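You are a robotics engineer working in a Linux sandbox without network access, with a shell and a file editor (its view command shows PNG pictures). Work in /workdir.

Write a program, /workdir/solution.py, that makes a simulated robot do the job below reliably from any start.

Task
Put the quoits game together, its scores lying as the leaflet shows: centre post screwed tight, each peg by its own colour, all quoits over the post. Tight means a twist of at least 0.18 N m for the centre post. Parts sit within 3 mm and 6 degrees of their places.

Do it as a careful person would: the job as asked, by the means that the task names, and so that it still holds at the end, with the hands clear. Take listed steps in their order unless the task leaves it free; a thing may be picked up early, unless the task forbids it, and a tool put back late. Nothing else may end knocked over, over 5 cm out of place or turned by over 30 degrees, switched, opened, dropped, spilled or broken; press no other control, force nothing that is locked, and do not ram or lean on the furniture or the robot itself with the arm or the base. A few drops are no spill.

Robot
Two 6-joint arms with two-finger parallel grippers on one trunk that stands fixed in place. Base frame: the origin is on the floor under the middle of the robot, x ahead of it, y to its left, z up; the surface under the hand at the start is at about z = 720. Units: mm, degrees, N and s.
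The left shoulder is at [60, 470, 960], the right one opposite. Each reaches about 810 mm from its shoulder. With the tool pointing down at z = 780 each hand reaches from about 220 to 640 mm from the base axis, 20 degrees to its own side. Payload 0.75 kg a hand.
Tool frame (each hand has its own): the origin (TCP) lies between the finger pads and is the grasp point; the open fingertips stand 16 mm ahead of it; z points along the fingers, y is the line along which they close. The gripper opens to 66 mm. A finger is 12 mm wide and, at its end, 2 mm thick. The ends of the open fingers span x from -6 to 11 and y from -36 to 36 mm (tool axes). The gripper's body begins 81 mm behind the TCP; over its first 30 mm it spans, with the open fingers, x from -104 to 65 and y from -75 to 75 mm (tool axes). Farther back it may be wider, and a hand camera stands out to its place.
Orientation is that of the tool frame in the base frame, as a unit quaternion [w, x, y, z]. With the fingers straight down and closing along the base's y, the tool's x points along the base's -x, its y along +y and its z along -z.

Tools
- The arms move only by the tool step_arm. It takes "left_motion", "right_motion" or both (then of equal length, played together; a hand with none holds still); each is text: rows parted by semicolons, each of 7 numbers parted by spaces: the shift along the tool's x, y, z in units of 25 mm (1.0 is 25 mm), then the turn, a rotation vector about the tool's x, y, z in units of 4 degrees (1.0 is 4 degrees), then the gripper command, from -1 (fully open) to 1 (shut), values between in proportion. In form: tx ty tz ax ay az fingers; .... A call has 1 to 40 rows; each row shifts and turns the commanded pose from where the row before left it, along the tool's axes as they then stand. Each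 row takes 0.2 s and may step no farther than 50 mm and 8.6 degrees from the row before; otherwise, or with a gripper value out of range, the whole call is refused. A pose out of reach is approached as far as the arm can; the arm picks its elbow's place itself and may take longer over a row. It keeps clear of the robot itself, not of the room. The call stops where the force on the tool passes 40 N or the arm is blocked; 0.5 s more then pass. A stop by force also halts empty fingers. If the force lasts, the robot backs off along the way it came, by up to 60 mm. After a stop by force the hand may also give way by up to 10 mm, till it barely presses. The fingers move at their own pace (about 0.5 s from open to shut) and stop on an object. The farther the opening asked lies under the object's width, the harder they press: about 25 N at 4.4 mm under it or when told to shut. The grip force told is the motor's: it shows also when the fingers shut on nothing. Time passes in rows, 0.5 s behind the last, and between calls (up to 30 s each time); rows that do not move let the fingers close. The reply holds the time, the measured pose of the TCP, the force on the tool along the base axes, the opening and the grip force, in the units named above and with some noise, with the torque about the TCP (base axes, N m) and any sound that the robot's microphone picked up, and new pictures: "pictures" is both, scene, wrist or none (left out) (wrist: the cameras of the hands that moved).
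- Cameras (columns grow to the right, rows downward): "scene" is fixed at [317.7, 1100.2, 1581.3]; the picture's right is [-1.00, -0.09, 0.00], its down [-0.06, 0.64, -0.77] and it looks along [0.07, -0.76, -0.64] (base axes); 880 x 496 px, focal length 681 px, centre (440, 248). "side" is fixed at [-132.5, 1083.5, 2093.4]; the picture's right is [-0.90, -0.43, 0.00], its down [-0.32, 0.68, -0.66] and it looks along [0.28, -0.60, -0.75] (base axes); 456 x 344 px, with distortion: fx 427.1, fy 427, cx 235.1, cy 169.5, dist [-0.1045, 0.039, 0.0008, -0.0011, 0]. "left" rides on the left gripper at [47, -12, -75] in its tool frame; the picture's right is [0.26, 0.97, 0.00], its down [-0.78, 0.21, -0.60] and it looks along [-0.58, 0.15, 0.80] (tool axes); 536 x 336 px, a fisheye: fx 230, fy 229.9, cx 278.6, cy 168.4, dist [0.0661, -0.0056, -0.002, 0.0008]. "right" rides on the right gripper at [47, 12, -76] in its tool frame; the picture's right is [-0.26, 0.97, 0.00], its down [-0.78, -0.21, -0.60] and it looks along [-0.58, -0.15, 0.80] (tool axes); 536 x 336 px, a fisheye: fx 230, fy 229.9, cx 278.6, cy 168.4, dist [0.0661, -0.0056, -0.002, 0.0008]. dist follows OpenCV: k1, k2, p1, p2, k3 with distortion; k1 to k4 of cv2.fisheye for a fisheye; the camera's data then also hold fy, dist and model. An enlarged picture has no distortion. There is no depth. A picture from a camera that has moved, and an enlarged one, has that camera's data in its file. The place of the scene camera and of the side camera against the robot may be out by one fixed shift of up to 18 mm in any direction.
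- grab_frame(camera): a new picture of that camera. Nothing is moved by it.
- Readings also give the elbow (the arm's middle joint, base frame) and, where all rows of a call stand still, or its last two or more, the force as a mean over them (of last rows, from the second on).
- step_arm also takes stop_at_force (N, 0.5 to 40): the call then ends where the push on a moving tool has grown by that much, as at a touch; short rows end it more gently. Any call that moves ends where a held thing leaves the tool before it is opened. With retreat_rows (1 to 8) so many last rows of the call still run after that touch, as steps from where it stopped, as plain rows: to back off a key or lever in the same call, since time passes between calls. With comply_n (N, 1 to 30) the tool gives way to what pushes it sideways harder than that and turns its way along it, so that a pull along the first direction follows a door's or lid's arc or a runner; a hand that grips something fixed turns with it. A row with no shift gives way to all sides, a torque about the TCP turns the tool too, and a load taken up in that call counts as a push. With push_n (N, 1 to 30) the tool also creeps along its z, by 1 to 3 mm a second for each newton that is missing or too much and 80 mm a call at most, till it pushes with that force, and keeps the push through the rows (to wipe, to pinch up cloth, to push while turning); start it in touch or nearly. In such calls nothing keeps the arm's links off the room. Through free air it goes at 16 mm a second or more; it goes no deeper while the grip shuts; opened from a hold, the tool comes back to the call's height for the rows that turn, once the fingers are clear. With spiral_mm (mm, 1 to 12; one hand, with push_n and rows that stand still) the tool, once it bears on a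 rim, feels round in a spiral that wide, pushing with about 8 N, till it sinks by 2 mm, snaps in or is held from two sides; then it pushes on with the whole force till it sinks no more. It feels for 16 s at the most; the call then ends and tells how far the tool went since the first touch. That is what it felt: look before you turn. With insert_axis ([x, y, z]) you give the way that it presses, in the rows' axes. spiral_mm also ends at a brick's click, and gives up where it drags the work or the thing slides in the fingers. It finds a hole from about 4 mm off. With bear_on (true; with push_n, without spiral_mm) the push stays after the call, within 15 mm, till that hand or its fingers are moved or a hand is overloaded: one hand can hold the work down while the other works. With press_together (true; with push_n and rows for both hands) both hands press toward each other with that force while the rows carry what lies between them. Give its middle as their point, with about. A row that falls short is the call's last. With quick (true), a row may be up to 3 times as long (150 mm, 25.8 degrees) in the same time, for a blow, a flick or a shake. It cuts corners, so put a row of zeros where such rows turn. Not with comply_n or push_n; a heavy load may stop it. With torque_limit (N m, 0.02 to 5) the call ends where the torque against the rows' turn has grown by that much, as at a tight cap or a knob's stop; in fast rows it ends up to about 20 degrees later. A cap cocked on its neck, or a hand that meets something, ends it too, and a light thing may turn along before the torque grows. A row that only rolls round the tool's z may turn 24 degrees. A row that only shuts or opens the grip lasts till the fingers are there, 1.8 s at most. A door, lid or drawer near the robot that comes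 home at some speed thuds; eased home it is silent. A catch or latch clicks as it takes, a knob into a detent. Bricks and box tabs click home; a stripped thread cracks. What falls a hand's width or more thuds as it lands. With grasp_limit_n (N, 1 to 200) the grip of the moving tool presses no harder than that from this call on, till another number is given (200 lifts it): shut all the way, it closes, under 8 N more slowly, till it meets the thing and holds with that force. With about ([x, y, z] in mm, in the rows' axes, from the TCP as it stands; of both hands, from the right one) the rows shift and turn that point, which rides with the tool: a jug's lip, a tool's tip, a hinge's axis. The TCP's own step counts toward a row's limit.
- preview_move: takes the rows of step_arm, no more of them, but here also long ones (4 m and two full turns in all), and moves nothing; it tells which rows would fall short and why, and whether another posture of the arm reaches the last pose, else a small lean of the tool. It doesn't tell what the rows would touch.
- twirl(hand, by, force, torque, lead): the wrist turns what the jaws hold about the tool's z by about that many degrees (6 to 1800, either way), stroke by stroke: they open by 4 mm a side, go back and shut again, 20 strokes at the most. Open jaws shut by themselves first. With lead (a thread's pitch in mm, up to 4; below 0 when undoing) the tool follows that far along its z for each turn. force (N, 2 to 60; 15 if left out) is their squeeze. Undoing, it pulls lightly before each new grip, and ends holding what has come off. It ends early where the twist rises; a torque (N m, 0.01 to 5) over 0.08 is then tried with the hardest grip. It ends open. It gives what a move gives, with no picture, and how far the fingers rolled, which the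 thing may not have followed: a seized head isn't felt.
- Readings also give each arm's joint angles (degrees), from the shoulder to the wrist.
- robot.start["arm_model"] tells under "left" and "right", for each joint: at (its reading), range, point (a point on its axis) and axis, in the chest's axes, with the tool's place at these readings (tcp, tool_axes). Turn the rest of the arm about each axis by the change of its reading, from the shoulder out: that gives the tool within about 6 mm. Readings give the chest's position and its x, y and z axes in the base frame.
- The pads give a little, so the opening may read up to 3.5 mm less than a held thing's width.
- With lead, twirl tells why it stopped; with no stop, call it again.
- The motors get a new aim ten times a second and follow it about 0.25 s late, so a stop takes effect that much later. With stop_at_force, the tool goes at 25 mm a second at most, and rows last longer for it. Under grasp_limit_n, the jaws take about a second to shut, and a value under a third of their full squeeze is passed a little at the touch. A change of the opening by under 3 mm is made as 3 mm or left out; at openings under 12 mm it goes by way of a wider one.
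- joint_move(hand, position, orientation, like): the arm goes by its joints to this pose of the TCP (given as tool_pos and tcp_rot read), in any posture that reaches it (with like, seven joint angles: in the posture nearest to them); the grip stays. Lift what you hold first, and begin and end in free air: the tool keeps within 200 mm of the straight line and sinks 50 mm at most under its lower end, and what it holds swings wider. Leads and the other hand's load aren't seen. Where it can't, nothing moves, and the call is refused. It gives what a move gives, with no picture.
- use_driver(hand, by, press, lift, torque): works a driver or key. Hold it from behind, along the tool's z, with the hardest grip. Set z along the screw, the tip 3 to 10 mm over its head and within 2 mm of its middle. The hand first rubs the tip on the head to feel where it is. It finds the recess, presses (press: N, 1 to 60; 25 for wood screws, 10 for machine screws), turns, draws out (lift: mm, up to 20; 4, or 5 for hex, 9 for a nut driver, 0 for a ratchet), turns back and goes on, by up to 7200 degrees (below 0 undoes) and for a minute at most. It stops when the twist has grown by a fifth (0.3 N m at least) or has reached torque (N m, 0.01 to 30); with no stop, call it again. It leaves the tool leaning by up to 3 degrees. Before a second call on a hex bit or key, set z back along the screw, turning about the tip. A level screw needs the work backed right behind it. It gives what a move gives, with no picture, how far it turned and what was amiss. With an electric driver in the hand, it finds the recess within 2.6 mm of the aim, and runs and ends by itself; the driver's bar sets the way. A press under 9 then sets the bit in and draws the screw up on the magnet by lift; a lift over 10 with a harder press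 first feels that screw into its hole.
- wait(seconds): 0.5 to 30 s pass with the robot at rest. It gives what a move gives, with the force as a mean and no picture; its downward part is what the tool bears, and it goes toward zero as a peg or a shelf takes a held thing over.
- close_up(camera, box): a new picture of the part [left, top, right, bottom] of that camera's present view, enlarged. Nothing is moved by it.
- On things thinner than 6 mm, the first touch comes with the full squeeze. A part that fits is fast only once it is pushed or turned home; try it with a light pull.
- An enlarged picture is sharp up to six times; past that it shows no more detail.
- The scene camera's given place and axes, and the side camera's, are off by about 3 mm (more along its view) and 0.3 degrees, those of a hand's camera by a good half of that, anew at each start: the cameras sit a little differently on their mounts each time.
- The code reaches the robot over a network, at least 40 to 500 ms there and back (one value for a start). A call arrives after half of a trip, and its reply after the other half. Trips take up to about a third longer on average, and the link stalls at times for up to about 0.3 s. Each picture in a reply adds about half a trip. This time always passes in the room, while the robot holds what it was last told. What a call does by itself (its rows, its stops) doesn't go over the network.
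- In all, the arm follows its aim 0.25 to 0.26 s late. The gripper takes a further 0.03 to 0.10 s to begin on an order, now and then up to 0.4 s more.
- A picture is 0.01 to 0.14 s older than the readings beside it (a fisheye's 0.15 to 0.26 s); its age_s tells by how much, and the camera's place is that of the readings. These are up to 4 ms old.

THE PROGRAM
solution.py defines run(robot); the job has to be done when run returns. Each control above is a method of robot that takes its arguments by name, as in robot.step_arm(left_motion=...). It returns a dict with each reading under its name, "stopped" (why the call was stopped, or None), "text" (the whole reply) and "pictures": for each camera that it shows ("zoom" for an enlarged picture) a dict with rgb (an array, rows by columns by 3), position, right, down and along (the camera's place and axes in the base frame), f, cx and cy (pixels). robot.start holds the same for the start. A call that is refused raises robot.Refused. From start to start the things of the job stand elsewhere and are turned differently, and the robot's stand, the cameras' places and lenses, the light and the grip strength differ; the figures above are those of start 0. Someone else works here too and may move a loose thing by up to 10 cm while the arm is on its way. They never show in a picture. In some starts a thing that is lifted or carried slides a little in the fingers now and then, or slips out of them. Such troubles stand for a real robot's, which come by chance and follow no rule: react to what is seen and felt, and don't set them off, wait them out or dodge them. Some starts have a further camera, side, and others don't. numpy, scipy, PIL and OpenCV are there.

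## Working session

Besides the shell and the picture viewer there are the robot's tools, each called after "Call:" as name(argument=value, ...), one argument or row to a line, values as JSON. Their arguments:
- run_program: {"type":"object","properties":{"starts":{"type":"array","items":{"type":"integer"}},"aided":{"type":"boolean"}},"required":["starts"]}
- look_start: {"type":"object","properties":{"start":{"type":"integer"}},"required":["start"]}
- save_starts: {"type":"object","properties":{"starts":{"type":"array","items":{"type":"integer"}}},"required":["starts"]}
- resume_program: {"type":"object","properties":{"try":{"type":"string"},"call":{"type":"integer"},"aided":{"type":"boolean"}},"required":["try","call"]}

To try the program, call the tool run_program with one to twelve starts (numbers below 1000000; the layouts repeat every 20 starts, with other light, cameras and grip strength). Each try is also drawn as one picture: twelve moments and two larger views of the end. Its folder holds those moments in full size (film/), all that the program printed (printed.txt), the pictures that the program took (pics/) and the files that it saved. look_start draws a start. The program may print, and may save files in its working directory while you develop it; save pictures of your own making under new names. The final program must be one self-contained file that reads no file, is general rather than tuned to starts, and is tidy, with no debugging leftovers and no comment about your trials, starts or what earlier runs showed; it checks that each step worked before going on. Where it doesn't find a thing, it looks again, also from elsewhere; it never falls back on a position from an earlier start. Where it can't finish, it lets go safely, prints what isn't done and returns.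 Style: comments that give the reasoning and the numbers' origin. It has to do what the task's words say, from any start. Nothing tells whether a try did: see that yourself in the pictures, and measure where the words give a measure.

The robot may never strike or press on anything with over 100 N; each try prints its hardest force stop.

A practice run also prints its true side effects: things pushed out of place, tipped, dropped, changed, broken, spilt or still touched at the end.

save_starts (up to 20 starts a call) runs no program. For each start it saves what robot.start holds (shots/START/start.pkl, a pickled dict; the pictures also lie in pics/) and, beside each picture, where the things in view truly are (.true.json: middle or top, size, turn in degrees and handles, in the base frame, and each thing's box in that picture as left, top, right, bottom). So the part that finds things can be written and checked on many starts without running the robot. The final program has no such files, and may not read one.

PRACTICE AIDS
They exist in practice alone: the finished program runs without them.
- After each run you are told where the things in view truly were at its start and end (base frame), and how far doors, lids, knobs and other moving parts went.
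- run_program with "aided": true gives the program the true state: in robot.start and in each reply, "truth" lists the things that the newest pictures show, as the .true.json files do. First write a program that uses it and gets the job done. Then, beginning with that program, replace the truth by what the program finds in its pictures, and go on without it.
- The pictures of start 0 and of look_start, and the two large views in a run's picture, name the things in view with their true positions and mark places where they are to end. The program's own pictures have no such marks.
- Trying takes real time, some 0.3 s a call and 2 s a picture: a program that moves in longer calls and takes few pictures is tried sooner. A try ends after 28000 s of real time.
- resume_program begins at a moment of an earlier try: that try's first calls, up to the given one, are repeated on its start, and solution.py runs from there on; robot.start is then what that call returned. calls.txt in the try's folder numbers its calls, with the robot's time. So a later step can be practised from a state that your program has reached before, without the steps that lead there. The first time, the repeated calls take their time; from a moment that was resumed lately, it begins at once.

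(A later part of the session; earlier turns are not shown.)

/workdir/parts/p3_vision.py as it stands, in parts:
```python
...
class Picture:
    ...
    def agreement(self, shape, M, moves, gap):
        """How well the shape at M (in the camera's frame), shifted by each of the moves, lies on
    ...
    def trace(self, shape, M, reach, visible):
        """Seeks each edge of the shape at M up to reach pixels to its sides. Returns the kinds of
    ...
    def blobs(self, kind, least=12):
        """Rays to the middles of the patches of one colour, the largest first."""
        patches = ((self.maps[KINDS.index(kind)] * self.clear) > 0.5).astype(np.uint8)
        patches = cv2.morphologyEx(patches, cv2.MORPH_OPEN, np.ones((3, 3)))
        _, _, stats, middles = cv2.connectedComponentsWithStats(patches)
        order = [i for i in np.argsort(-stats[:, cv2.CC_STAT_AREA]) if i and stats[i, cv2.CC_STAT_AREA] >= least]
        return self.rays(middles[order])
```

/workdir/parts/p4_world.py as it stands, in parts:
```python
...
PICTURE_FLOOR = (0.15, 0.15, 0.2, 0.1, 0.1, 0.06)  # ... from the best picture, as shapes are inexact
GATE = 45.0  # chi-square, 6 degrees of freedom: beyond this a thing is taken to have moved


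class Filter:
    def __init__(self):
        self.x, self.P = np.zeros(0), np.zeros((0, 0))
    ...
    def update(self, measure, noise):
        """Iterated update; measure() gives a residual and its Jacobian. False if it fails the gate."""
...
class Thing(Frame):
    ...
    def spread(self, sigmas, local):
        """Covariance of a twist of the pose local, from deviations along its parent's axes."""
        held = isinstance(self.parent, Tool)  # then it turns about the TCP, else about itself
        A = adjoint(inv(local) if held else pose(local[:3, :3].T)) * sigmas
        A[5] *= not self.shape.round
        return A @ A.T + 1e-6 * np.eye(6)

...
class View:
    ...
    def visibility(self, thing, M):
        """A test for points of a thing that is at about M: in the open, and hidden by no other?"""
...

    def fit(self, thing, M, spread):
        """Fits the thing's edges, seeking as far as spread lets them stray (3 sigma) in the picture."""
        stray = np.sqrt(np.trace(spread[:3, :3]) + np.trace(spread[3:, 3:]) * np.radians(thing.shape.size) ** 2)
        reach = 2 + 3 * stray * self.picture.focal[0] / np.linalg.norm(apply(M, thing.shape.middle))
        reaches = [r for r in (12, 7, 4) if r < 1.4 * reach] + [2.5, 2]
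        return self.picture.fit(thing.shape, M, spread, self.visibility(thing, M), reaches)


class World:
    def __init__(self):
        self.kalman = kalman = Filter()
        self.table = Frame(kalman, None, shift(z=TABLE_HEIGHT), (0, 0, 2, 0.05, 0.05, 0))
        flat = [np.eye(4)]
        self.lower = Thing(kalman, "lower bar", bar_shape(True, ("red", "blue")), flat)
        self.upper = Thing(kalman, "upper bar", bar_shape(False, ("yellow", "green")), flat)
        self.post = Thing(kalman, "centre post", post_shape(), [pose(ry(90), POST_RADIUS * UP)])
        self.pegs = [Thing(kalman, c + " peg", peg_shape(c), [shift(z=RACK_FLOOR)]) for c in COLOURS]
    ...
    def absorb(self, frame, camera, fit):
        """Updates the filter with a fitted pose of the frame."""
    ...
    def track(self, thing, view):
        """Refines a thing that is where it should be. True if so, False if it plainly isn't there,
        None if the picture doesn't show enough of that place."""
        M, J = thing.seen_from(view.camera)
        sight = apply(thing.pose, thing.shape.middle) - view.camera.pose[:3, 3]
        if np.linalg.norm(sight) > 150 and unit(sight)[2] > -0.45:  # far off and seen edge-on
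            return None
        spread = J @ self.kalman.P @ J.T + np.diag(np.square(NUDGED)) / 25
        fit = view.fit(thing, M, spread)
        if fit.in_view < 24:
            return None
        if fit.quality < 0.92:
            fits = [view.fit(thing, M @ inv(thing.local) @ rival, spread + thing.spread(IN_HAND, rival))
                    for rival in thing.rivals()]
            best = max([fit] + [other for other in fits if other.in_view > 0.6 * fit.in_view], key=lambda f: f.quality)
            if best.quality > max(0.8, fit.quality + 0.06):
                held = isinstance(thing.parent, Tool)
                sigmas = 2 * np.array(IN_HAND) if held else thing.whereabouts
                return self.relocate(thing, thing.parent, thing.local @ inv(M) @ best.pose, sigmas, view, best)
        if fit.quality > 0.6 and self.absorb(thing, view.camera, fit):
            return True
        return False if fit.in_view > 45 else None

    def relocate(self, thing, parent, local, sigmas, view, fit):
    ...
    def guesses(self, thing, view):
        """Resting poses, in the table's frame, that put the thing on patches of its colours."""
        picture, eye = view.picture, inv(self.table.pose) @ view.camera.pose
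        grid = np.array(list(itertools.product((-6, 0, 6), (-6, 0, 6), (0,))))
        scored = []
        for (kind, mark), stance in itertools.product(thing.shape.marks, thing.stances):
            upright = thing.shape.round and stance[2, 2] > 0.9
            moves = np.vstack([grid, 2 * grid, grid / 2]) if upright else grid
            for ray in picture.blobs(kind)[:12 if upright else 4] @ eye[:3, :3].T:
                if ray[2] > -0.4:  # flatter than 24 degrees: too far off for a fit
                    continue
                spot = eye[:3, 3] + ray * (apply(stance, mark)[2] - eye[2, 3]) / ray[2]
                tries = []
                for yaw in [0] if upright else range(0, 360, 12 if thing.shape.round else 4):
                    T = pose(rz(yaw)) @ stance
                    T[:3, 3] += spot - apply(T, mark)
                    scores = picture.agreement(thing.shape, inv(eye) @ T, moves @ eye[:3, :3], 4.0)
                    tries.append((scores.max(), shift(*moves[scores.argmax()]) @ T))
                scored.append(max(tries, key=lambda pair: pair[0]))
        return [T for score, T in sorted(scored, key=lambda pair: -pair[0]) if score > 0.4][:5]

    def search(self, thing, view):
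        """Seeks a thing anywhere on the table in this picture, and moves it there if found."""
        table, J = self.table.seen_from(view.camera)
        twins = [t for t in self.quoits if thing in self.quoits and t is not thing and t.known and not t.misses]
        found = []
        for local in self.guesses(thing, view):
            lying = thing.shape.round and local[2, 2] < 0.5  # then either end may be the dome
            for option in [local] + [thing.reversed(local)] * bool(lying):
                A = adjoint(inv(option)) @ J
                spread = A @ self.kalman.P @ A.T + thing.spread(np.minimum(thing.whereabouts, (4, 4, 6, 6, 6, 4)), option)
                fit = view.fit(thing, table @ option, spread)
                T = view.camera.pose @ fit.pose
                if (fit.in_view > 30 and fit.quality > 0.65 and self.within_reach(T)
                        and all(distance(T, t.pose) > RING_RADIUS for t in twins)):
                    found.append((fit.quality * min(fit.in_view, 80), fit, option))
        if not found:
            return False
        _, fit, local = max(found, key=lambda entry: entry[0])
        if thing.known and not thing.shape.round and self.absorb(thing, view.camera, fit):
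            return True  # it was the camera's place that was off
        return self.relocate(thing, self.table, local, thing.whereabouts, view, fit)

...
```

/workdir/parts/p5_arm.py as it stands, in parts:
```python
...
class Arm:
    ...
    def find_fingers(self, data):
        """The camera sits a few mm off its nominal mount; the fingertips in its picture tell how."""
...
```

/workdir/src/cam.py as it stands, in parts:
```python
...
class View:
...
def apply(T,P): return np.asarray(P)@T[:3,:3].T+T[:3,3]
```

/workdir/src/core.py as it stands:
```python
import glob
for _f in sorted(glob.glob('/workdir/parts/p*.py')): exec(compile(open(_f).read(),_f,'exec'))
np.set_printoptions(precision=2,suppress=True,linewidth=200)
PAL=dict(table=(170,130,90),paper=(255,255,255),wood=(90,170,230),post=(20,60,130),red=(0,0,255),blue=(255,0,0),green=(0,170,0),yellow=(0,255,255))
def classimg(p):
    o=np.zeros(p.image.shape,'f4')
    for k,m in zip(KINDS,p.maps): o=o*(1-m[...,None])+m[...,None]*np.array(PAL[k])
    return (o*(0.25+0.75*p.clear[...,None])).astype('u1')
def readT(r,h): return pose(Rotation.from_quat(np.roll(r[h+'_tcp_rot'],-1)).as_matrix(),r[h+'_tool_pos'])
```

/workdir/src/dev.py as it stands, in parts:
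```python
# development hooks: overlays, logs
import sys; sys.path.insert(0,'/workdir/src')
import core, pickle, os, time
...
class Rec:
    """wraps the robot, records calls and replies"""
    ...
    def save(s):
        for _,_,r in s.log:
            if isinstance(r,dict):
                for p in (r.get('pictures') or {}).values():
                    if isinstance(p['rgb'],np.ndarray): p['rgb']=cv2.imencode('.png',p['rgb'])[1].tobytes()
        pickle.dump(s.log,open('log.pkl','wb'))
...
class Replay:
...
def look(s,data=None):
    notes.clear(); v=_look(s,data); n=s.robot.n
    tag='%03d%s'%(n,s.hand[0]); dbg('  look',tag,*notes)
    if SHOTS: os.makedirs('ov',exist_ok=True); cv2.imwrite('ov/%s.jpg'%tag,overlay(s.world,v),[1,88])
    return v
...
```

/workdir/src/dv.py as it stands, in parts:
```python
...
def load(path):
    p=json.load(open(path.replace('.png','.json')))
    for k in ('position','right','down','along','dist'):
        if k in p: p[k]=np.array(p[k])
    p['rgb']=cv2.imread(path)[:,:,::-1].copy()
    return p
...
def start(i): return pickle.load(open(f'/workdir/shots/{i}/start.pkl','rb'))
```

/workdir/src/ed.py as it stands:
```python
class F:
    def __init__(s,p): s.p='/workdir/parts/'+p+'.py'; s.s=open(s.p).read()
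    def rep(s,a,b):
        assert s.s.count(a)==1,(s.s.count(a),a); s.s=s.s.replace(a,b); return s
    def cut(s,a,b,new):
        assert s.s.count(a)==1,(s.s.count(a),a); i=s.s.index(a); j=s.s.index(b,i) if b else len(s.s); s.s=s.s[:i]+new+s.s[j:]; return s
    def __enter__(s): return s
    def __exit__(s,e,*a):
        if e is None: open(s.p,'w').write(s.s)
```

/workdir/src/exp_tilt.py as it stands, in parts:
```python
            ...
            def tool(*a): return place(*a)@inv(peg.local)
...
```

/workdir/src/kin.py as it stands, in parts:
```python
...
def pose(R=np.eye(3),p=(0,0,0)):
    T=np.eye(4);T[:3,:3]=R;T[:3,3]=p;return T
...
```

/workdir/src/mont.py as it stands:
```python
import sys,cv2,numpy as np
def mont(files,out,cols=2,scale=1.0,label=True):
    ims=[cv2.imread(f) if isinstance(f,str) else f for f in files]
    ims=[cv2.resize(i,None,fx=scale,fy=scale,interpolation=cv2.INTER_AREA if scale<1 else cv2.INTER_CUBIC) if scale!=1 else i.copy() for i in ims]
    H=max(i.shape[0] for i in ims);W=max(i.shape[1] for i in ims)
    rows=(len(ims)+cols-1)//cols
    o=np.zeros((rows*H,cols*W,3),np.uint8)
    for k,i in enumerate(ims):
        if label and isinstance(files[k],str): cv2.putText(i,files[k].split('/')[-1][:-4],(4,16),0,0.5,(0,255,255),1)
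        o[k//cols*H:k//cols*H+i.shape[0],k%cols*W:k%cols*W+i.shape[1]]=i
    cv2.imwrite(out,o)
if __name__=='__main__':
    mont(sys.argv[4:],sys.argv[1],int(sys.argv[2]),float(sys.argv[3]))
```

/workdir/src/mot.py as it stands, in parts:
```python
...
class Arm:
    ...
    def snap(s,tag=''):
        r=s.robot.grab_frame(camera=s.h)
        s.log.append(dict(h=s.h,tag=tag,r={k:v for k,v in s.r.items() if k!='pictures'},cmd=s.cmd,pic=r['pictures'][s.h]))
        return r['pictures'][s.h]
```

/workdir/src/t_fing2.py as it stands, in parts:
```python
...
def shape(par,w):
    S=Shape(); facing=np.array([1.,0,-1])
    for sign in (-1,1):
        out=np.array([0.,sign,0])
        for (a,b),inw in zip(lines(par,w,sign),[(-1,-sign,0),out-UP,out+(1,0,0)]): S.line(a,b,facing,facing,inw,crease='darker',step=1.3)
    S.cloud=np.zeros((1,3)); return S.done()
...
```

```bash
cd /workdir; ls; ls parts sv/8/ sv/8/ov; ls -la sv/8/log.pkl sv/19/log.pkl; ls -la runs/011_start0/*.pkl runs/017_start0/*.pkl; ls shots/3 shots/3/pics | head -5; nproc; df -h /workdir | tail -1
```

```text
parts
parts_bak1
pics
runs
shots
solution.py
src
start0
v
parts:
p1_geometry.py
p2_shapes.py
p3_vision.py
p4_world.py
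p5_arm.py
p6_plan.py
p7_hands.py
p8_job.py
-rw-r--r-- 1 agent agent  4385734 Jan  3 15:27 runs/011_start0/ck_116.pkl
-rw-r--r-- 1 agent agent  4385735 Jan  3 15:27 runs/011_start0/ck_122.pkl
-rw-r--r-- 1 agent agent  4385743 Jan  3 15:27 runs/011_start0/ck_127.pkl
-rw-r--r-- 1 agent agent 23310222 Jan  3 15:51 runs/017_start0/log.pkl
shots/3:
pics
start.pkl

shots/3/pics:
2
/dev/vda        252G  2.0G   80G   3% /ls: cannot access 'sv/8/': No such file or directory
ls: cannot access 'sv/8/ov': No such file or directory
ls: cannot access 'sv/8/log.pkl': No such file or directory
ls: cannot access 'sv/19/log.pkl': No such file or directory
```

```bash
cd /workdir; ls runs | tr '\n' ' '; echo; ls -la runs/021_start8 runs/022_start19; ls runs/021_start8/ov; ls shots/3/pics; ls src; du -sh runs
```

```text
002_start2 003_start2 004_start0 004_start5 005_start3 006_start0 006_start12 007_start0 007_start12 008_start0 008_start12 009_start0 009_start5 010_start0 011_start0 012_start0 013_start0 014_start0 015_start0 016_start0 017_start0 018_start0 019_start0 020_start0 021_start0 021_start1 021_start2 021_start3 021_start4 021_start5 021_start6 021_start7 021_start8 021_start9 022_start10 022_start11 022_start12 022_start13 022_start14 022_start15 022_start16 022_start17 022_start18 022_start19 
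runs/021_start8:
total 37156
drwxr-xr-x  3 agent agent     4096 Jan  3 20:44 .
drwxr-xr-x 46 agent agent     4096 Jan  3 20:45 ..
-rw-r--r--  1 agent agent      364 Jan  1  1970 calls.txt
-rw-r--r--  1 agent agent 32392703 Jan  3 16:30 ck_survey.pkl
-rw-r--r--  1 agent agent     2010 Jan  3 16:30 dbg.txt
-rw-r--r--  1 agent agent  1109023 Jan  1  1970 film.png
-rw-r--r--  1 agent agent   477408 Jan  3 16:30 leaf.png
-rw-r--r--  1 agent agent  4035780 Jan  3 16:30 log.pkl
drwxr-xr-x  2 agent agent     4096 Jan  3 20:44 ov
-rw-r--r--  1 agent agent        0 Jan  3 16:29 printed.txt
-rw-r--r--  1 agent agent      968 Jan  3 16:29 solution.py

runs/022_start19:
total 6108
drwxr-xr-x  3 agent agent    4096 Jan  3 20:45 .
drwxr-xr-x 46 agent agent    4096 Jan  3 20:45 ..
-rw-r--r--  1 agent agent     364 Jan  1  1970 calls.txt
-rw-r--r--  1 agent agent    1960 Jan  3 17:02 dbg.txt
-rw-r--r--  1 agent agent 1255007 Jan  1  1970 film.png
-rw-r--r--  1 agent agent  516147 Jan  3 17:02 leaf.png
-rw-r--r--  1 agent agent 4449613 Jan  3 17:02 log.pkl
drwxr-xr-x  2 agent agent    4096 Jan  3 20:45 ov
-rw-r--r--  1 agent agent       0 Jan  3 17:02 printed.txt
-rw-r--r--  1 agent agent     968 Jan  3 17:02 solution.py
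000l.jpg
000r.jpg
002r.jpg
004r.jpg
006r.jpg
008r.jpg
011l.jpg
013l.jpg
015l.jpg
017l.jpg
000_left.json
000_left.png
000_left.true.json
000_right.json
000_right.png
000_right.true.json
000_scene.json
000_scene.png
000_scene.true.json
000_side.json
000_side.png
000_side.true.json
__pycache__
cam.py
core.py
crop.py
dev.py
dv.py
ed.py
exp_tilt.py
kin.py
mkck.py
mont.py
mot.py
replay.py
show.sh
sol_dev.py
t_cls.py
t_fing.py
t_fing2.py
t_prof.py
t_stiff.py
t_world.py
vis0.py
500M	runs
```

```bash
cd /workdir; mkdir -p sv; for i in $(seq 0 19); do d=$(ls -d runs/02[12]_start$i); cp $d/log.pkl sv/$i.pkl; rm -f $d/ck_survey.pkl; done; python3 src/mont.py v/a.png 2 0.85 runs/021_start8/ov/000r.jpg runs/022_start19/ov/000r.jpg runs/022_start13/ov/000l.jpg runs/022_start13/ov/011l.jpg runs/022_start13/ov/017l.jpg runs/022_start16/ov/011l.jpg
```

```text
(no output)
```

View /workdir/v/a.png

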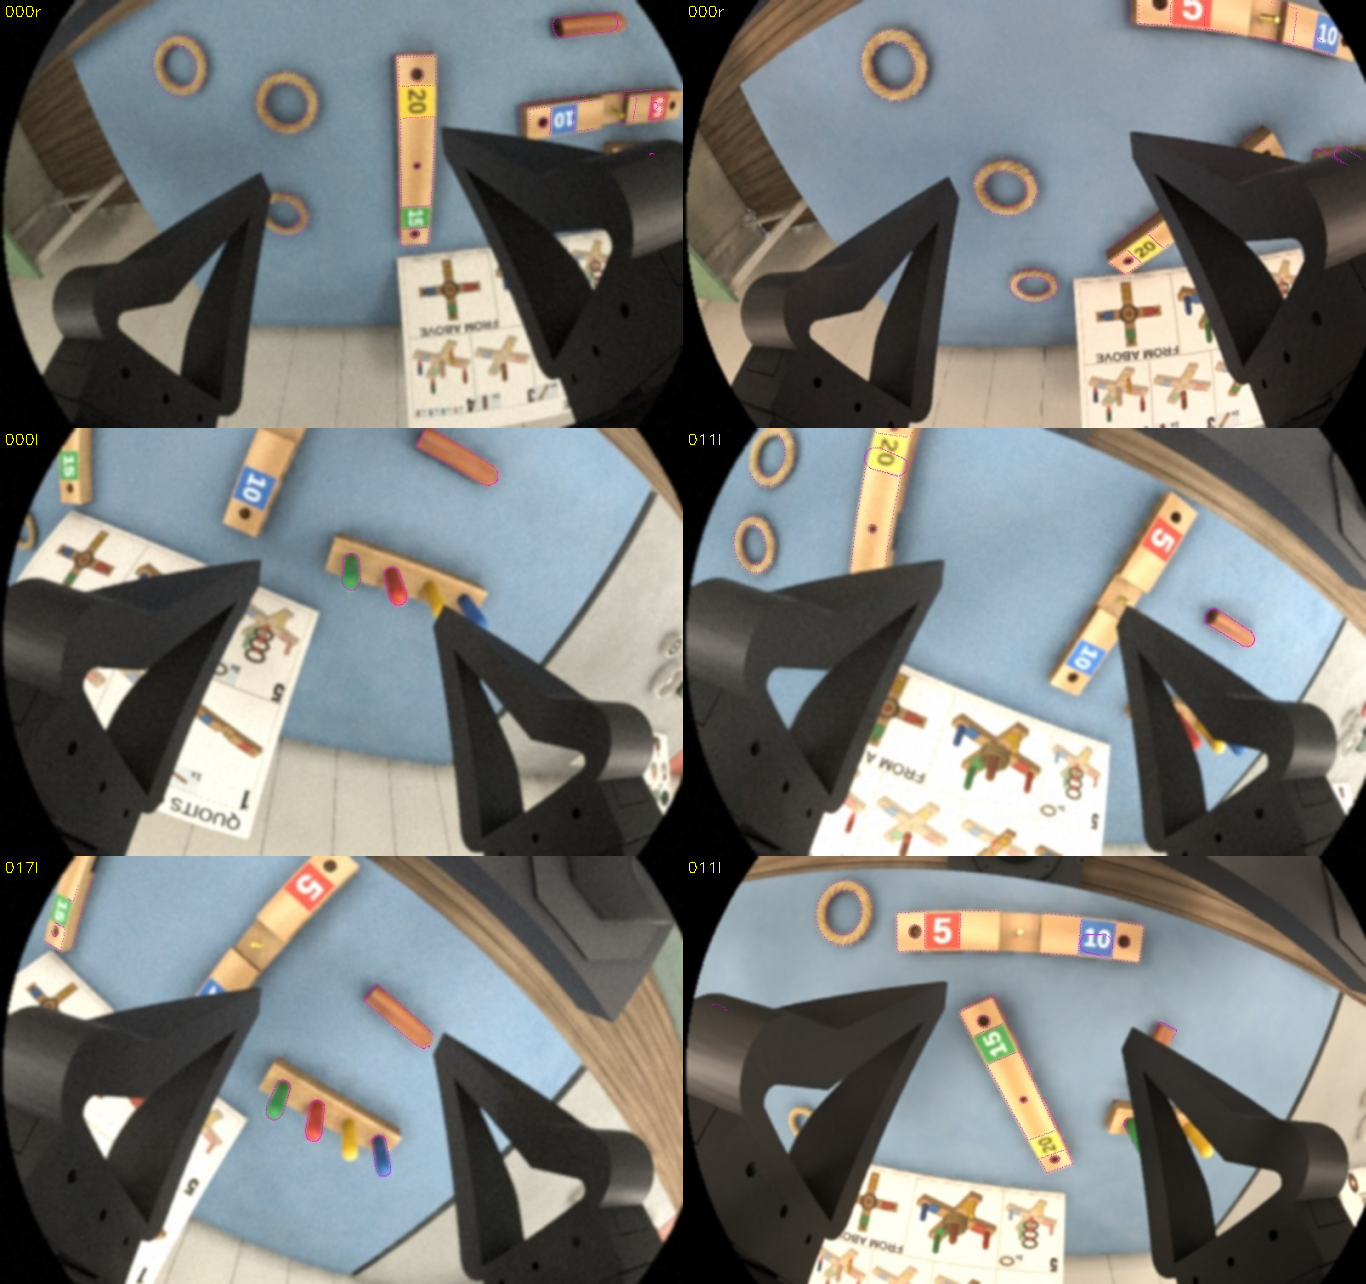

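```bash
cd /workdir; cat > src/t_sv.py <<'EOF'
# replays the survey pictures of the saved logs; prints look lines and errors against the truth
import sys,os,json; sys.path.insert(0,'/workdir/src')
import dev
from dev import *
os.makedirs('/tmp/rp',exist_ok=True); os.chdir('/tmp/rp')
def truth_of(L):
    return [u for u in L[0][2]['truth']]
def true_dist(t,c,T):
    key=t.name.split()[0]
    c2=[u for u in T if key in u['name'] and ('peg' in u['name'])==('peg' in t.name)]
    return min([np.linalg.norm(c-u['centre']) for u in c2] or [-1])
def replay(i,shots=False,hook=None):
    dev.SHOTS=shots; rob=Rec(Replay('/workdir/sv/%s.pkl'%i)); L=rob.r.log; J=Job(rob); T=truth_of(L); views=[]
    if hook: hook(J,T)
    for a in J.arms: a.find_fingers(rob.start['pictures'][a.hand]); a.look(rob.start['pictures'][a.hand])
    for n,(name,k,r) in enumerate(L):
        if name=='grab_frame' and n<19:
            rob.n=n; a=J.arms[k['camera']=='right']; v=a.look(r['pictures'][a.hand]); views.append((v.picture,a.camera.pose))
    return J,T,views
if __name__=='__main__':
    verbose='-v' in sys.argv; ids=[a for a in sys.argv[1:] if a!='-v'] or range(20)
    for i in ids:
        lines=[]; core.dbg=dev.dbg=lambda *a: lines.append(' '.join(map(str,a)))
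        t0=time.time(); J,T,views=replay(i,verbose); W=J.world; s=' '.join(lines)
        print(i,'%.0fs'%(time.time()-t0),'table %.1f'%W.table.pose[2,3],'gates',s.count('GATE'),'miss',s.count('!'),'found',s.count('FOUND'),[round(true_dist(t,apply(t.pose,t.shape.middle),T)) if t.known else None for t in W.kit],[t.name for t in W.kit if t.misses],J.arms[0].tool.error,J.arms[1].tool.error,flush=True)
        if verbose: print('\n'.join(lines))
EOF
cat > /tmp/t1.py <<'EOF'
import sys; sys.path.insert(0,'/workdir/src')
from t_sv import *
rows=[]; st={}
_f=View.fit; _s=World.search
def fit(s,t,M,sp):
    f=_f(s,t,M,sp)
    if f.in_view>=24 and f.quality>0.5:
        ag=s.picture.agreement(t.shape,f.pose,np.zeros((1,3)),3.5)[0]
        rows.append((st['i'],t.name,st.get('s',0),f.in_view,f.quality,ag,true_dist(t,apply(s.camera.pose@f.pose,t.shape.middle),st['T'])))
    return f
def search(s,t,v):
    st['s']=1; r=_s(s,t,v); st['s']=0; return r
View.fit=fit; World.search=search
core.dbg=dev.dbg=lambda *a:0
for i in map(int,sys.argv[2:]):
    st['i']=i; replay(i,hook=lambda J,T: st.update(T=T))
pickle.dump(rows,open(sys.argv[1],'wb'))
EOF
export OMP_NUM_THREADS=1 OPENBLAS_NUM_THREADS=1; time (python3 /tmp/t1.py /tmp/a.pkl $(seq 0 9) & python3 /tmp/t1.py /tmp/b.pkl $(seq 10 19); wait)
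python3 - <<'EOF'
import pickle,numpy as np
R=pickle.load(open('/tmp/a.pkl','rb'))+pickle.load(open('/tmp/b.pkl','rb'))
np.set_printoptions(precision=2,suppress=True,linewidth=200)
for key in ('lower','upper','red','blue','green','yellow','post','quoit'):
    r=np.array([x[2:] for x in R if key in x[1] and x[0] not in (8,19)]); good=r[:,4]<22
    print(key,'true n',good.sum(),'q',np.percentile(r[good,2],[2,10,25,50]),'ag',np.percentile(r[good,3],[2,10,25,50]))
    print('    false',[(int(a),round(b,2),round(c,2),int(d)) for s,a,b,c,d in r[~good].tolist() if b>0.6][:30])
EOF
```

```text
lower true n 135 q [0.84 0.94 0.98 1.  ] ag [0.29 0.38 0.46 0.61]
    false [(214, 1.0, 0.68, 26), (218, 1.0, 0.68, 26), (139, 1.0, 0.8, 27), (138, 1.0, 0.8, 27), (139, 1.0, 0.8, 27), (96, 0.96, 0.54, 27), (97, 0.97, 0.54, 27), (193, 1.0, 0.86, 33), (191, 1.0, 0.86, 33), (203, 1.0, 0.86, 33), (131, 0.99, 0.66, 29), (133, 0.99, 0.66, 29)]
upper true n 153 q [0.72 0.87 0.94 0.97] ag [0.27 0.32 0.46 0.6 ]
    false [(92, 0.88, 0.5, 30), (132, 0.98, 0.57, 25), (129, 0.99, 0.57, 25), (143, 0.92, 0.8, 26), (143, 0.92, 0.8, 26)]
red true n 75 q [0.86 1.   1.   1.  ] ag [0.45 0.65 0.83 0.99]
    false [(35, 0.74, 0.32, 305), (37, 0.62, 0.55, 300), (44, 0.75, 0.39, 307), (51, 0.67, 0.43, 308), (40, 0.68, 0.47, 313), (39, 0.74, 0.66, 227), (44, 0.61, 0.52, 219), (32, 0.75, 0.57, 184), (36, 0.75, 0.62, 186), (41, 1.0, 0.97, 39), (43, 0.72, 0.69, 263)]
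blue true n 51 q [0.93 1.   1.   1.  ] ag [0.38 0.47 0.54 0.6 ]
    false [(36, 0.78, 0.34, 259), (39, 0.64, 0.33, 258), (46, 0.63, 0.34, 258), (41, 0.63, 0.41, 267), (42, 0.62, 0.4, 267), (37, 0.7, 0.49, 299), (42, 0.76, 0.48, 460), (43, 0.7, 0.49, 460), (42, 0.64, 0.43, 486), (44, 0.7, 0.48, 487), (24, 1.0, 0.27, 30), (44, 0.61, 0.45, 271), (46, 0.61, 0.29, 283), (36, 0.78, 0.56, 358), (45, 0.64, 0.45, 552), (45, 0.67, 0.46, 551)]
green true n 74 q [0.88 0.99 1.   1.  ] ag [0.38 0.55 0.61 0.71]
    false [(39, 1.0, 0.73, 33)]
yellow true n 66 q [0.66 0.88 0.95 1.  ] ag [0.6  0.69 0.91 1.  ]
    false [(32, 0.66, 0.5, 506), (43, 0.95, 0.99, 26), (50, 0.72, 0.48, 388), (31, 0.65, 0.48, 565), (51, 0.69, 0.42, 550)]
post true n 117 q [0.67 0.77 0.87 0.96] ag [0.31 0.41 0.54 0.71]
    false [(75, 1.0, 0.79, 24), (75, 0.93, 0.78, 25), (78, 0.87, 0.66, 22), (80, 0.97, 0.89, 27), (79, 0.86, 0.64, 26), (78, 0.99, 0.91, 22), (39, 0.69, 0.39, 251), (39, 0.72, 0.41, 257)]
quoit true n 357 q [0.76 0.89 0.96 1.  ] ag [0.48 0.54 0.7  0.87]
    false [(76, 0.66, 0.75, 46), (77, 0.68, 0.74, 46), (96, 0.97, 0.96, 28), (96, 0.98, 0.96, 28), (54, 1.0, 0.54, 30), (45, 1.0, 0.62, 34), (45, 1.0, 0.62, 33), (63, 0.68, 0.54, 30), (33, 0.97, 0.51, 26), (64, 0.69, 0.54, 30), (33, 0.97, 0.51, 26), (67, 0.99, 0.66, 23), (67, 0.99, 0.66, 23), (76, 0.72, 0.66, 28), (79, 0.72, 0.66, 28), (77, 0.73, 0.67, 24), (76, 0.72, 0.66, 24)]
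real	0m27.995s
user	0m53.857s
sys	0m0.767s
```

```bash
cd /workdir; cat > /tmp/t2.py <<'EOF'
import sys; sys.path.insert(0,'/workdir/src')
from t_sv import *
import mont
core.dbg=dev.dbg=lambda *a:0
ims=[]
for i,k in ((13,4),(13,7),(16,5),(16,2)):
    J,T,views=replay(i); p,eye=views[k]; ims+=[p.image[...,::-1].astype('u1'),classimg(p)]
    print(i,J.arms[0].tint,[len(p.blobs(c)) for c in COLOURS])
mont.mont(ims,'/workdir/v/a.png',2,1.25)
EOF
python3 /tmp/t2.py
```

```text
13 [-0.15  0.09] [4, 3, 0, 4]
13 [-0.15  0.09] [3, 2, 2, 2]
16 [-0.09  0.05] [2, 1, 2, 5]
16 [-0.09  0.05] [0, 0, 0, 2]
```

View /workdir/v/a.png

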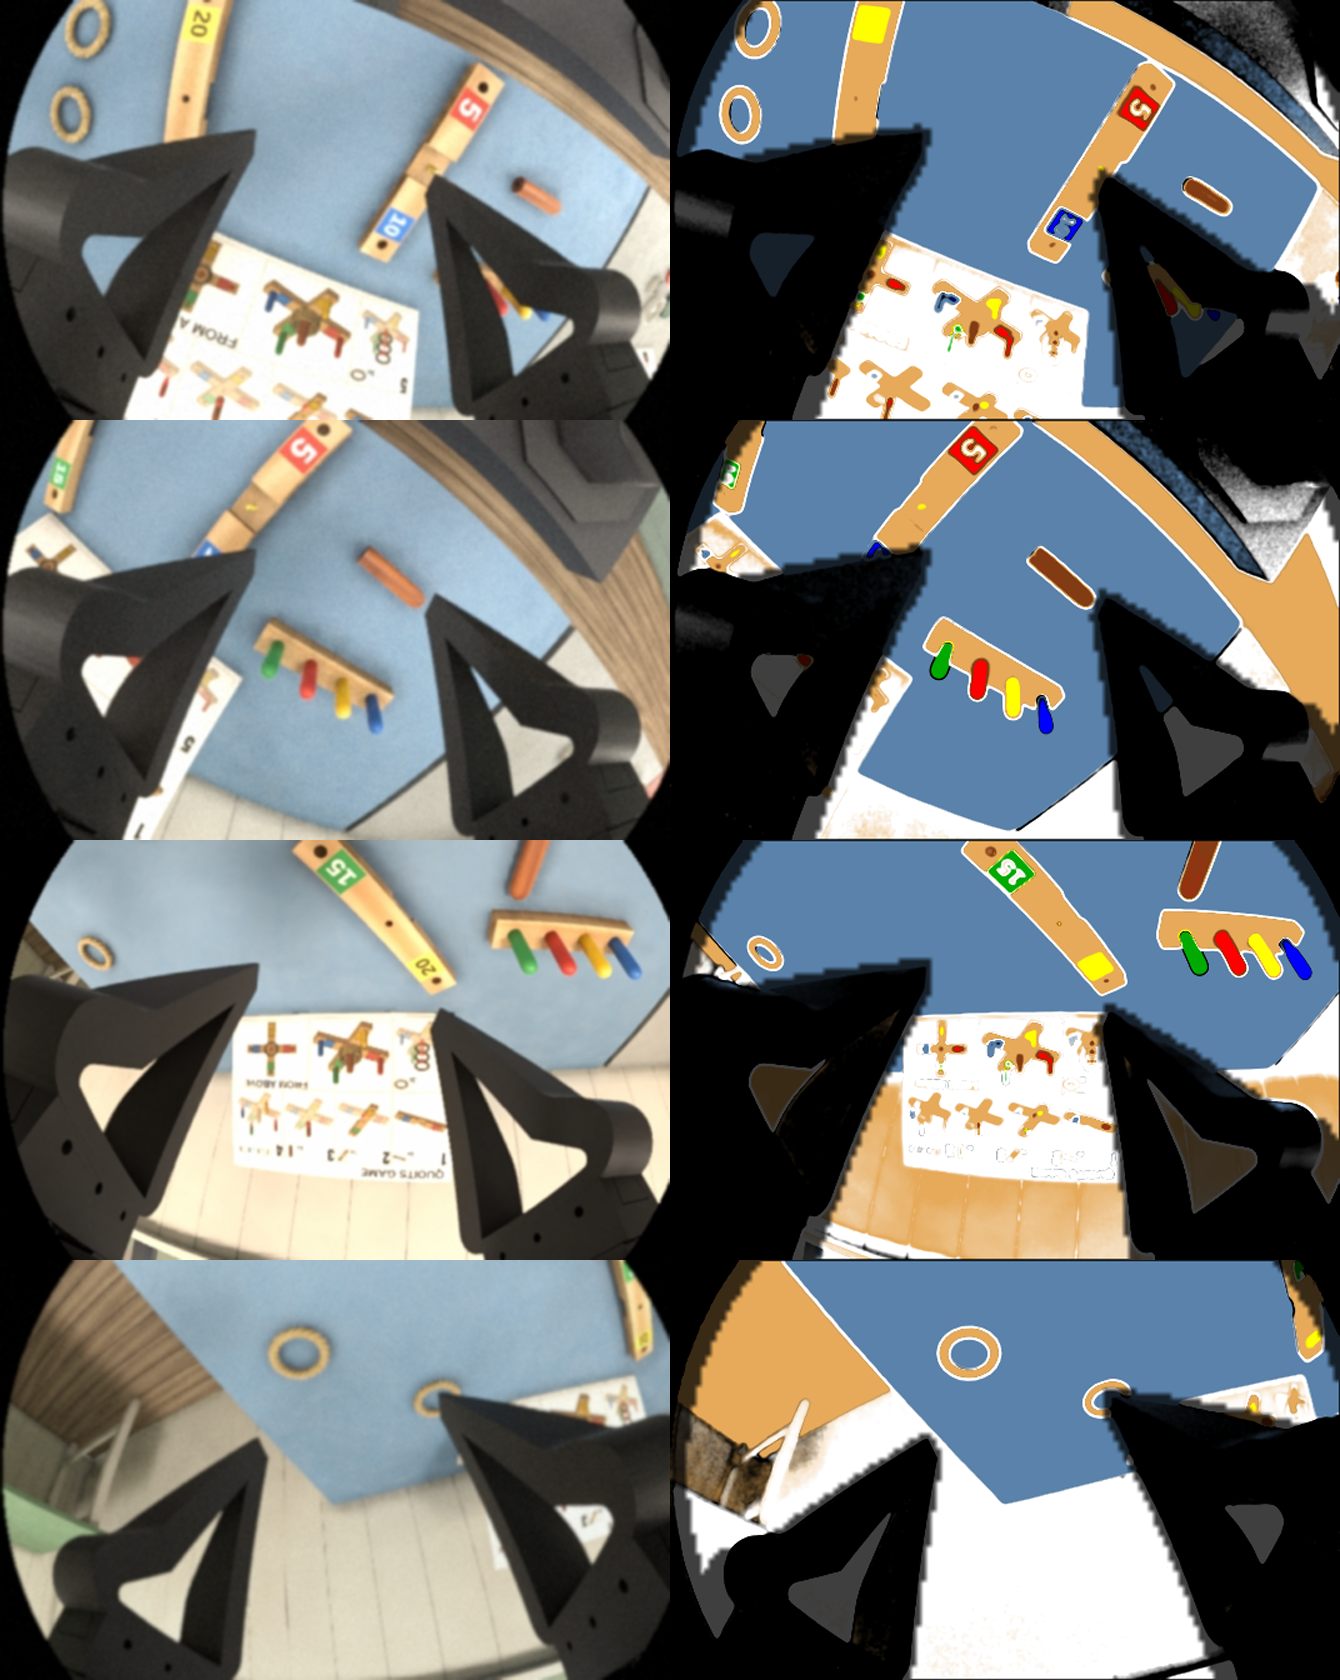

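```bash
cd /workdir; cat > /tmp/e.py <<'EOF'
import sys; sys.path.insert(0,'/workdir/src')
from ed import F
with F('p4_world') as f:
    f.cut('''    def fit(self, thing, M, spread):''','''class World''','''    def reach(self, thing, M, spread):
        """Pixels by which spread lets the thing's edges stray (3 sigma)."""
        stray = np.sqrt(np.trace(spread[:3, :3]) + np.trace(spread[3:, 3:]) * np.radians(thing.shape.size) ** 2)
        return 2 + 3 * stray * self.picture.focal[0] / np.linalg.norm(apply(M, thing.shape.middle))

    def fit(self, thing, M, spread):
        reaches = [r for r in (12, 7, 4) if r < 1.4 * self.reach(thing, M, spread)] + [2.5, 2]
        return self.picture.fit(thing.shape, M, spread, self.visibility(thing, M), reaches)


''')
    f.rep('''GATE = 45.0  # chi-square, 6 degrees of freedom: beyond this a thing is taken to have moved
''','''GATE = 45.0  # chi-square, 6 degrees of freedom: beyond this a thing is taken to have moved
# Share of its edges that must fit to confirm a thing where it is expected, and to find it
# elsewhere. A wrong match (a peg on a label, a bar slid along itself) gets up to three quarters.
CONFIRMED, FOUND = 0.6, 0.82
''')
    f.rep('''        spread = J @ self.kalman.P @ J.T + np.diag(np.square(NUDGED)) / 25
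''','''        spread = J @ self.kalman.P @ J.T + np.diag(np.square(NUDGED)) / 25
        vague = thing.parent is self.table and view.reach(thing, M, spread) > 14
''')
    f.rep('''best.quality > max(0.8, fit.quality + 0.06)''','''best.quality > max(FOUND, fit.quality + 0.06)''')
    f.rep('''        if fit.quality > 0.6 and self.absorb(thing, view.camera, fit):
            return True
        return False if fit.in_view > 45 else None
''','''        if fit.quality > (FOUND if vague else CONFIRMED) and self.absorb(thing, view.camera, fit):
            return True
        return False if fit.in_view > 45 or (fit.in_view > 30 and fit.quality < 0.45) else None
''')
    f.rep("if score > 0.4][:5]","if score > 0.3][:5]")
    f.rep("fit.in_view > 30 and fit.quality > 0.65","fit.in_view > 30 and fit.quality > FOUND")
    f.rep('''                tries = []
''','''                tries, gap = [], np.clip(np.linalg.norm(spot - eye[:3, 3]) / 65, 4, 6)  # 3.5 px
''')
    f.rep("moves @ eye[:3, :3], 4.0)","moves @ eye[:3, :3], gap)")
EOF
python3 /tmp/e.py; export OMP_NUM_THREADS=1 OPENBLAS_NUM_THREADS=1; (python3 src/t_sv.py $(seq 0 9) >/tmp/o1 & python3 src/t_sv.py $(seq 10 19) > /tmp/o2; wait); cat /tmp/o1 /tmp/o2 | sed 's/  */ /g; s/, / /g'
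```

```text
0 3s table 719.5 gates 0 miss 0 found 10 [6 3 8 9 7 8 9 2 1 3] [] [-1.46 -0.15 -0.2 2.68 2.83 -5.79] [ 1.72 0.66 -0.61 -3.87 -0.11 0.99]
1 3s table 719.4 gates 0 miss 1 found 11 [2 2 4 4 3 4 3 1 2 1] [] [ 0.29 -0.13 0.38 -0.87 -1.39 -0.89] [-1.69 0.35 -0.76 3.45 1.59 -3.1 ]
2 3s table 719.2 gates 0 miss 1 found 11 [7 8 8 9 9 9 9 6 6 4] [] [-0.88 -0.45 0.45 2.4 2.08 -4.89] [-0.19 0.32 -0.21 -0.05 2.18 -2.07]
3 2s table 719.2 gates 0 miss 1 found 11 [8 7 8 9 8 8 7 6 5 6] [] [ 0.57 0.04 -0.13 -3.9 2.59 -0.51] [-1.64 0.13 -0.21 5.32 1.43 -0.07]
4 3s table 719.7 gates 0 miss 0 found 10 [3 2 6 8 5 8 3 2 1 3] [] [-1.51 0.23 -0.93 2.18 2.58 1.68] [-0.9 -0.06 0.02 2.55 -0.36 1.67]
5 3s table 719.2 gates 0 miss 0 found 10 [7 4 10 10 9 10 8 6 6 8] [] [ 0.22 0.38 -0.49 0.21 -1.78 0.54] [-0.46 0.69 -0.64 -0.96 1.03 -0.96]
6 2s table 720.0 gates 0 miss 0 found 10 [3 2 5 5 4 4 4 4 3 7] [] [-1.48 -0.38 -0.04 4.25 -0.71 -3.03] [-2.16 0.04 -0.31 3.66 1.98 -1.08]
7 3s table 718.6 gates 0 miss 3 found 12 [9 8 11 11 10 10 8 5 9 6] [] [ 1.43 0.71 -0.76 -4.42 -1.53 -1.64] [ 0.34 1.04 -1.01 -2.69 0.35 -0.43]
8 3s table 718.2 gates 0 miss 1 found 11 [5 7 5 4 5 4 6 7 8 7] [] [ 1.18 0.54 -0.32 -2.33 1.14 -4.66] [ 0.83 0.23 0.32 -2.51 1.24 0.44]
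9 3s table 719.2 gates 0 miss 1 found 10 [7 8 12 13 11 13 9 4 2 5] ['upper bar'] [-0.34 0.18 -0.27 0.77 -1.9 -0.47] [-1.66 0.3 -0.35 2.88 0.43 2.14]
10 2s table 718.9 gates 0 miss 0 found 10 [2 2 1 2 1 2 2 2 1 2] [] [ 1.24 0.57 -0.49 -3.29 0.23 -2.29] [ 0.44 0.37 -0.04 -1.2 0.51 -1.77]
11 2s table 720.3 gates 0 miss 0 found 10 [4 4 6 8 6 6 5 1 5 4] [] [-2.42 -0.49 0.17 4.53 2.45 -4.2 ] [-1. -0.27 0.01 3.02 -0.32 -1.5 ]
12 2s table 718.8 gates 0 miss 0 found 10 [2 2 2 1 1 2 2 1 2 2] [] [-0.22 0.13 -0.02 0.24 0.31 -0.75] [ 0.24 0.29 -0.16 -0.67 0.49 -1.36]
13 3s table 718.7 gates 0 miss 1 found 11 [4 3 4 5 4 5 4 2 3 3] [] [ 0.13 0.36 -0.49 0.33 -0.4 2.92] [ 0.4 0.68 -0.3 -2.13 -0.07 2.21]
14 2s table 719.0 gates 0 miss 0 found 10 [3 4 4 4 4 4 3 4 3 2] [] [-0.59 -0.06 -0.06 0.17 0.47 1.21] [-1.04 0.11 -0.15 3.08 -0.57 0.78]
15 2s table 719.4 gates 0 miss 0 found 10 [4 4 6 6 5 6 5 4 3 4] [] [-1.11 -0.7 0.53 3.56 -1.71 -0.66] [-2.02 -0.14 0.22 3.81 0.9 -0.42]
16 3s table 719.2 gates 0 miss 3 found 10 [4 6 8 8 7 8 6 4 9 9] [] [ 0.9 0.39 -0.37 -0.42 -1.55 -0.95] [ 0.35 0.55 -0.46 -2.89 1.36 -1.59]
17 3s table 719.5 gates 0 miss 0 found 10 [2 2 2 2 1 2 2 3 4 3] [] [-0.2 0.35 -0.57 -0.15 0.55 0.22] [ 0.56 0.31 -0.21 -1.53 -0.85 3.59]
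18 3s table 718.6 gates 0 miss 0 found 10 [4 4 4 4 4 4 4 4 5 5] [] [-0.66 -0.05 0.06 3.1 -0.07 0.15] [ 1.61 0.5 -0.06 -5.28 0.08 -0.16]
19 3s table 719.0 gates 0 miss 1 found 11 [4 4 5 4 5 4 4 3 3 2] [] [ 0.26 0.58 -0.55 -1.07 1.66 -3.45] [ 1.39 0.53 -0.19 -3.26 0.6 1.63]
```

```bash
cd /workdir; for i in 7 9 16; do python3 src/t_sv.py -v $i | grep '!' | cut -c1-200; rm -rf /tmp/ov$i; mv /tmp/rp/ov /tmp/ov$i; done
```

```text
  look 004r low:108/0.96 upp:69/0.98 red:32/1.00 gre:44/1.00 yel:30/1.00 cen:56/0.21! q2:40/0.95 q3:65/1.00
  look 006r upp:26/1.00 cen:51/0.41! FOUND-cen[651.  84. 731.] q2:40/0.78 q3:50/1.00
  look 011l low:143/1.00 upp:238/1.00 cen:66/0.55! FOUND-cen[222. 331. 732.] q1:33/1.00 q3:78/0.99
  look 017l low:76/1.00 upp:32/0.40! blu:44/1.00 cen:46/1.00
  look 000r FOUND-low[294.  85. 739.] cen:43/0.56! FOUND-q1[ 301. -138.  727.]
  look 002r low:135/0.98 cen:62/0.71! q1:96/1.00 FOUND-q2[ 652. -211.  727.]
  look 006r upp:78/0.53! q2:45/1.00 q3:96/0.99
```

```bash
cd /workdir; python3 src/mont.py v/a.png 2 0.85 /tmp/ov7/004r.jpg /tmp/ov7/006r.jpg /tmp/ov9/017l.jpg /tmp/ov16/002r.jpg /tmp/ov16/006r.jpg /tmp/ov16/013l.jpg
```

```text
(no output)
```

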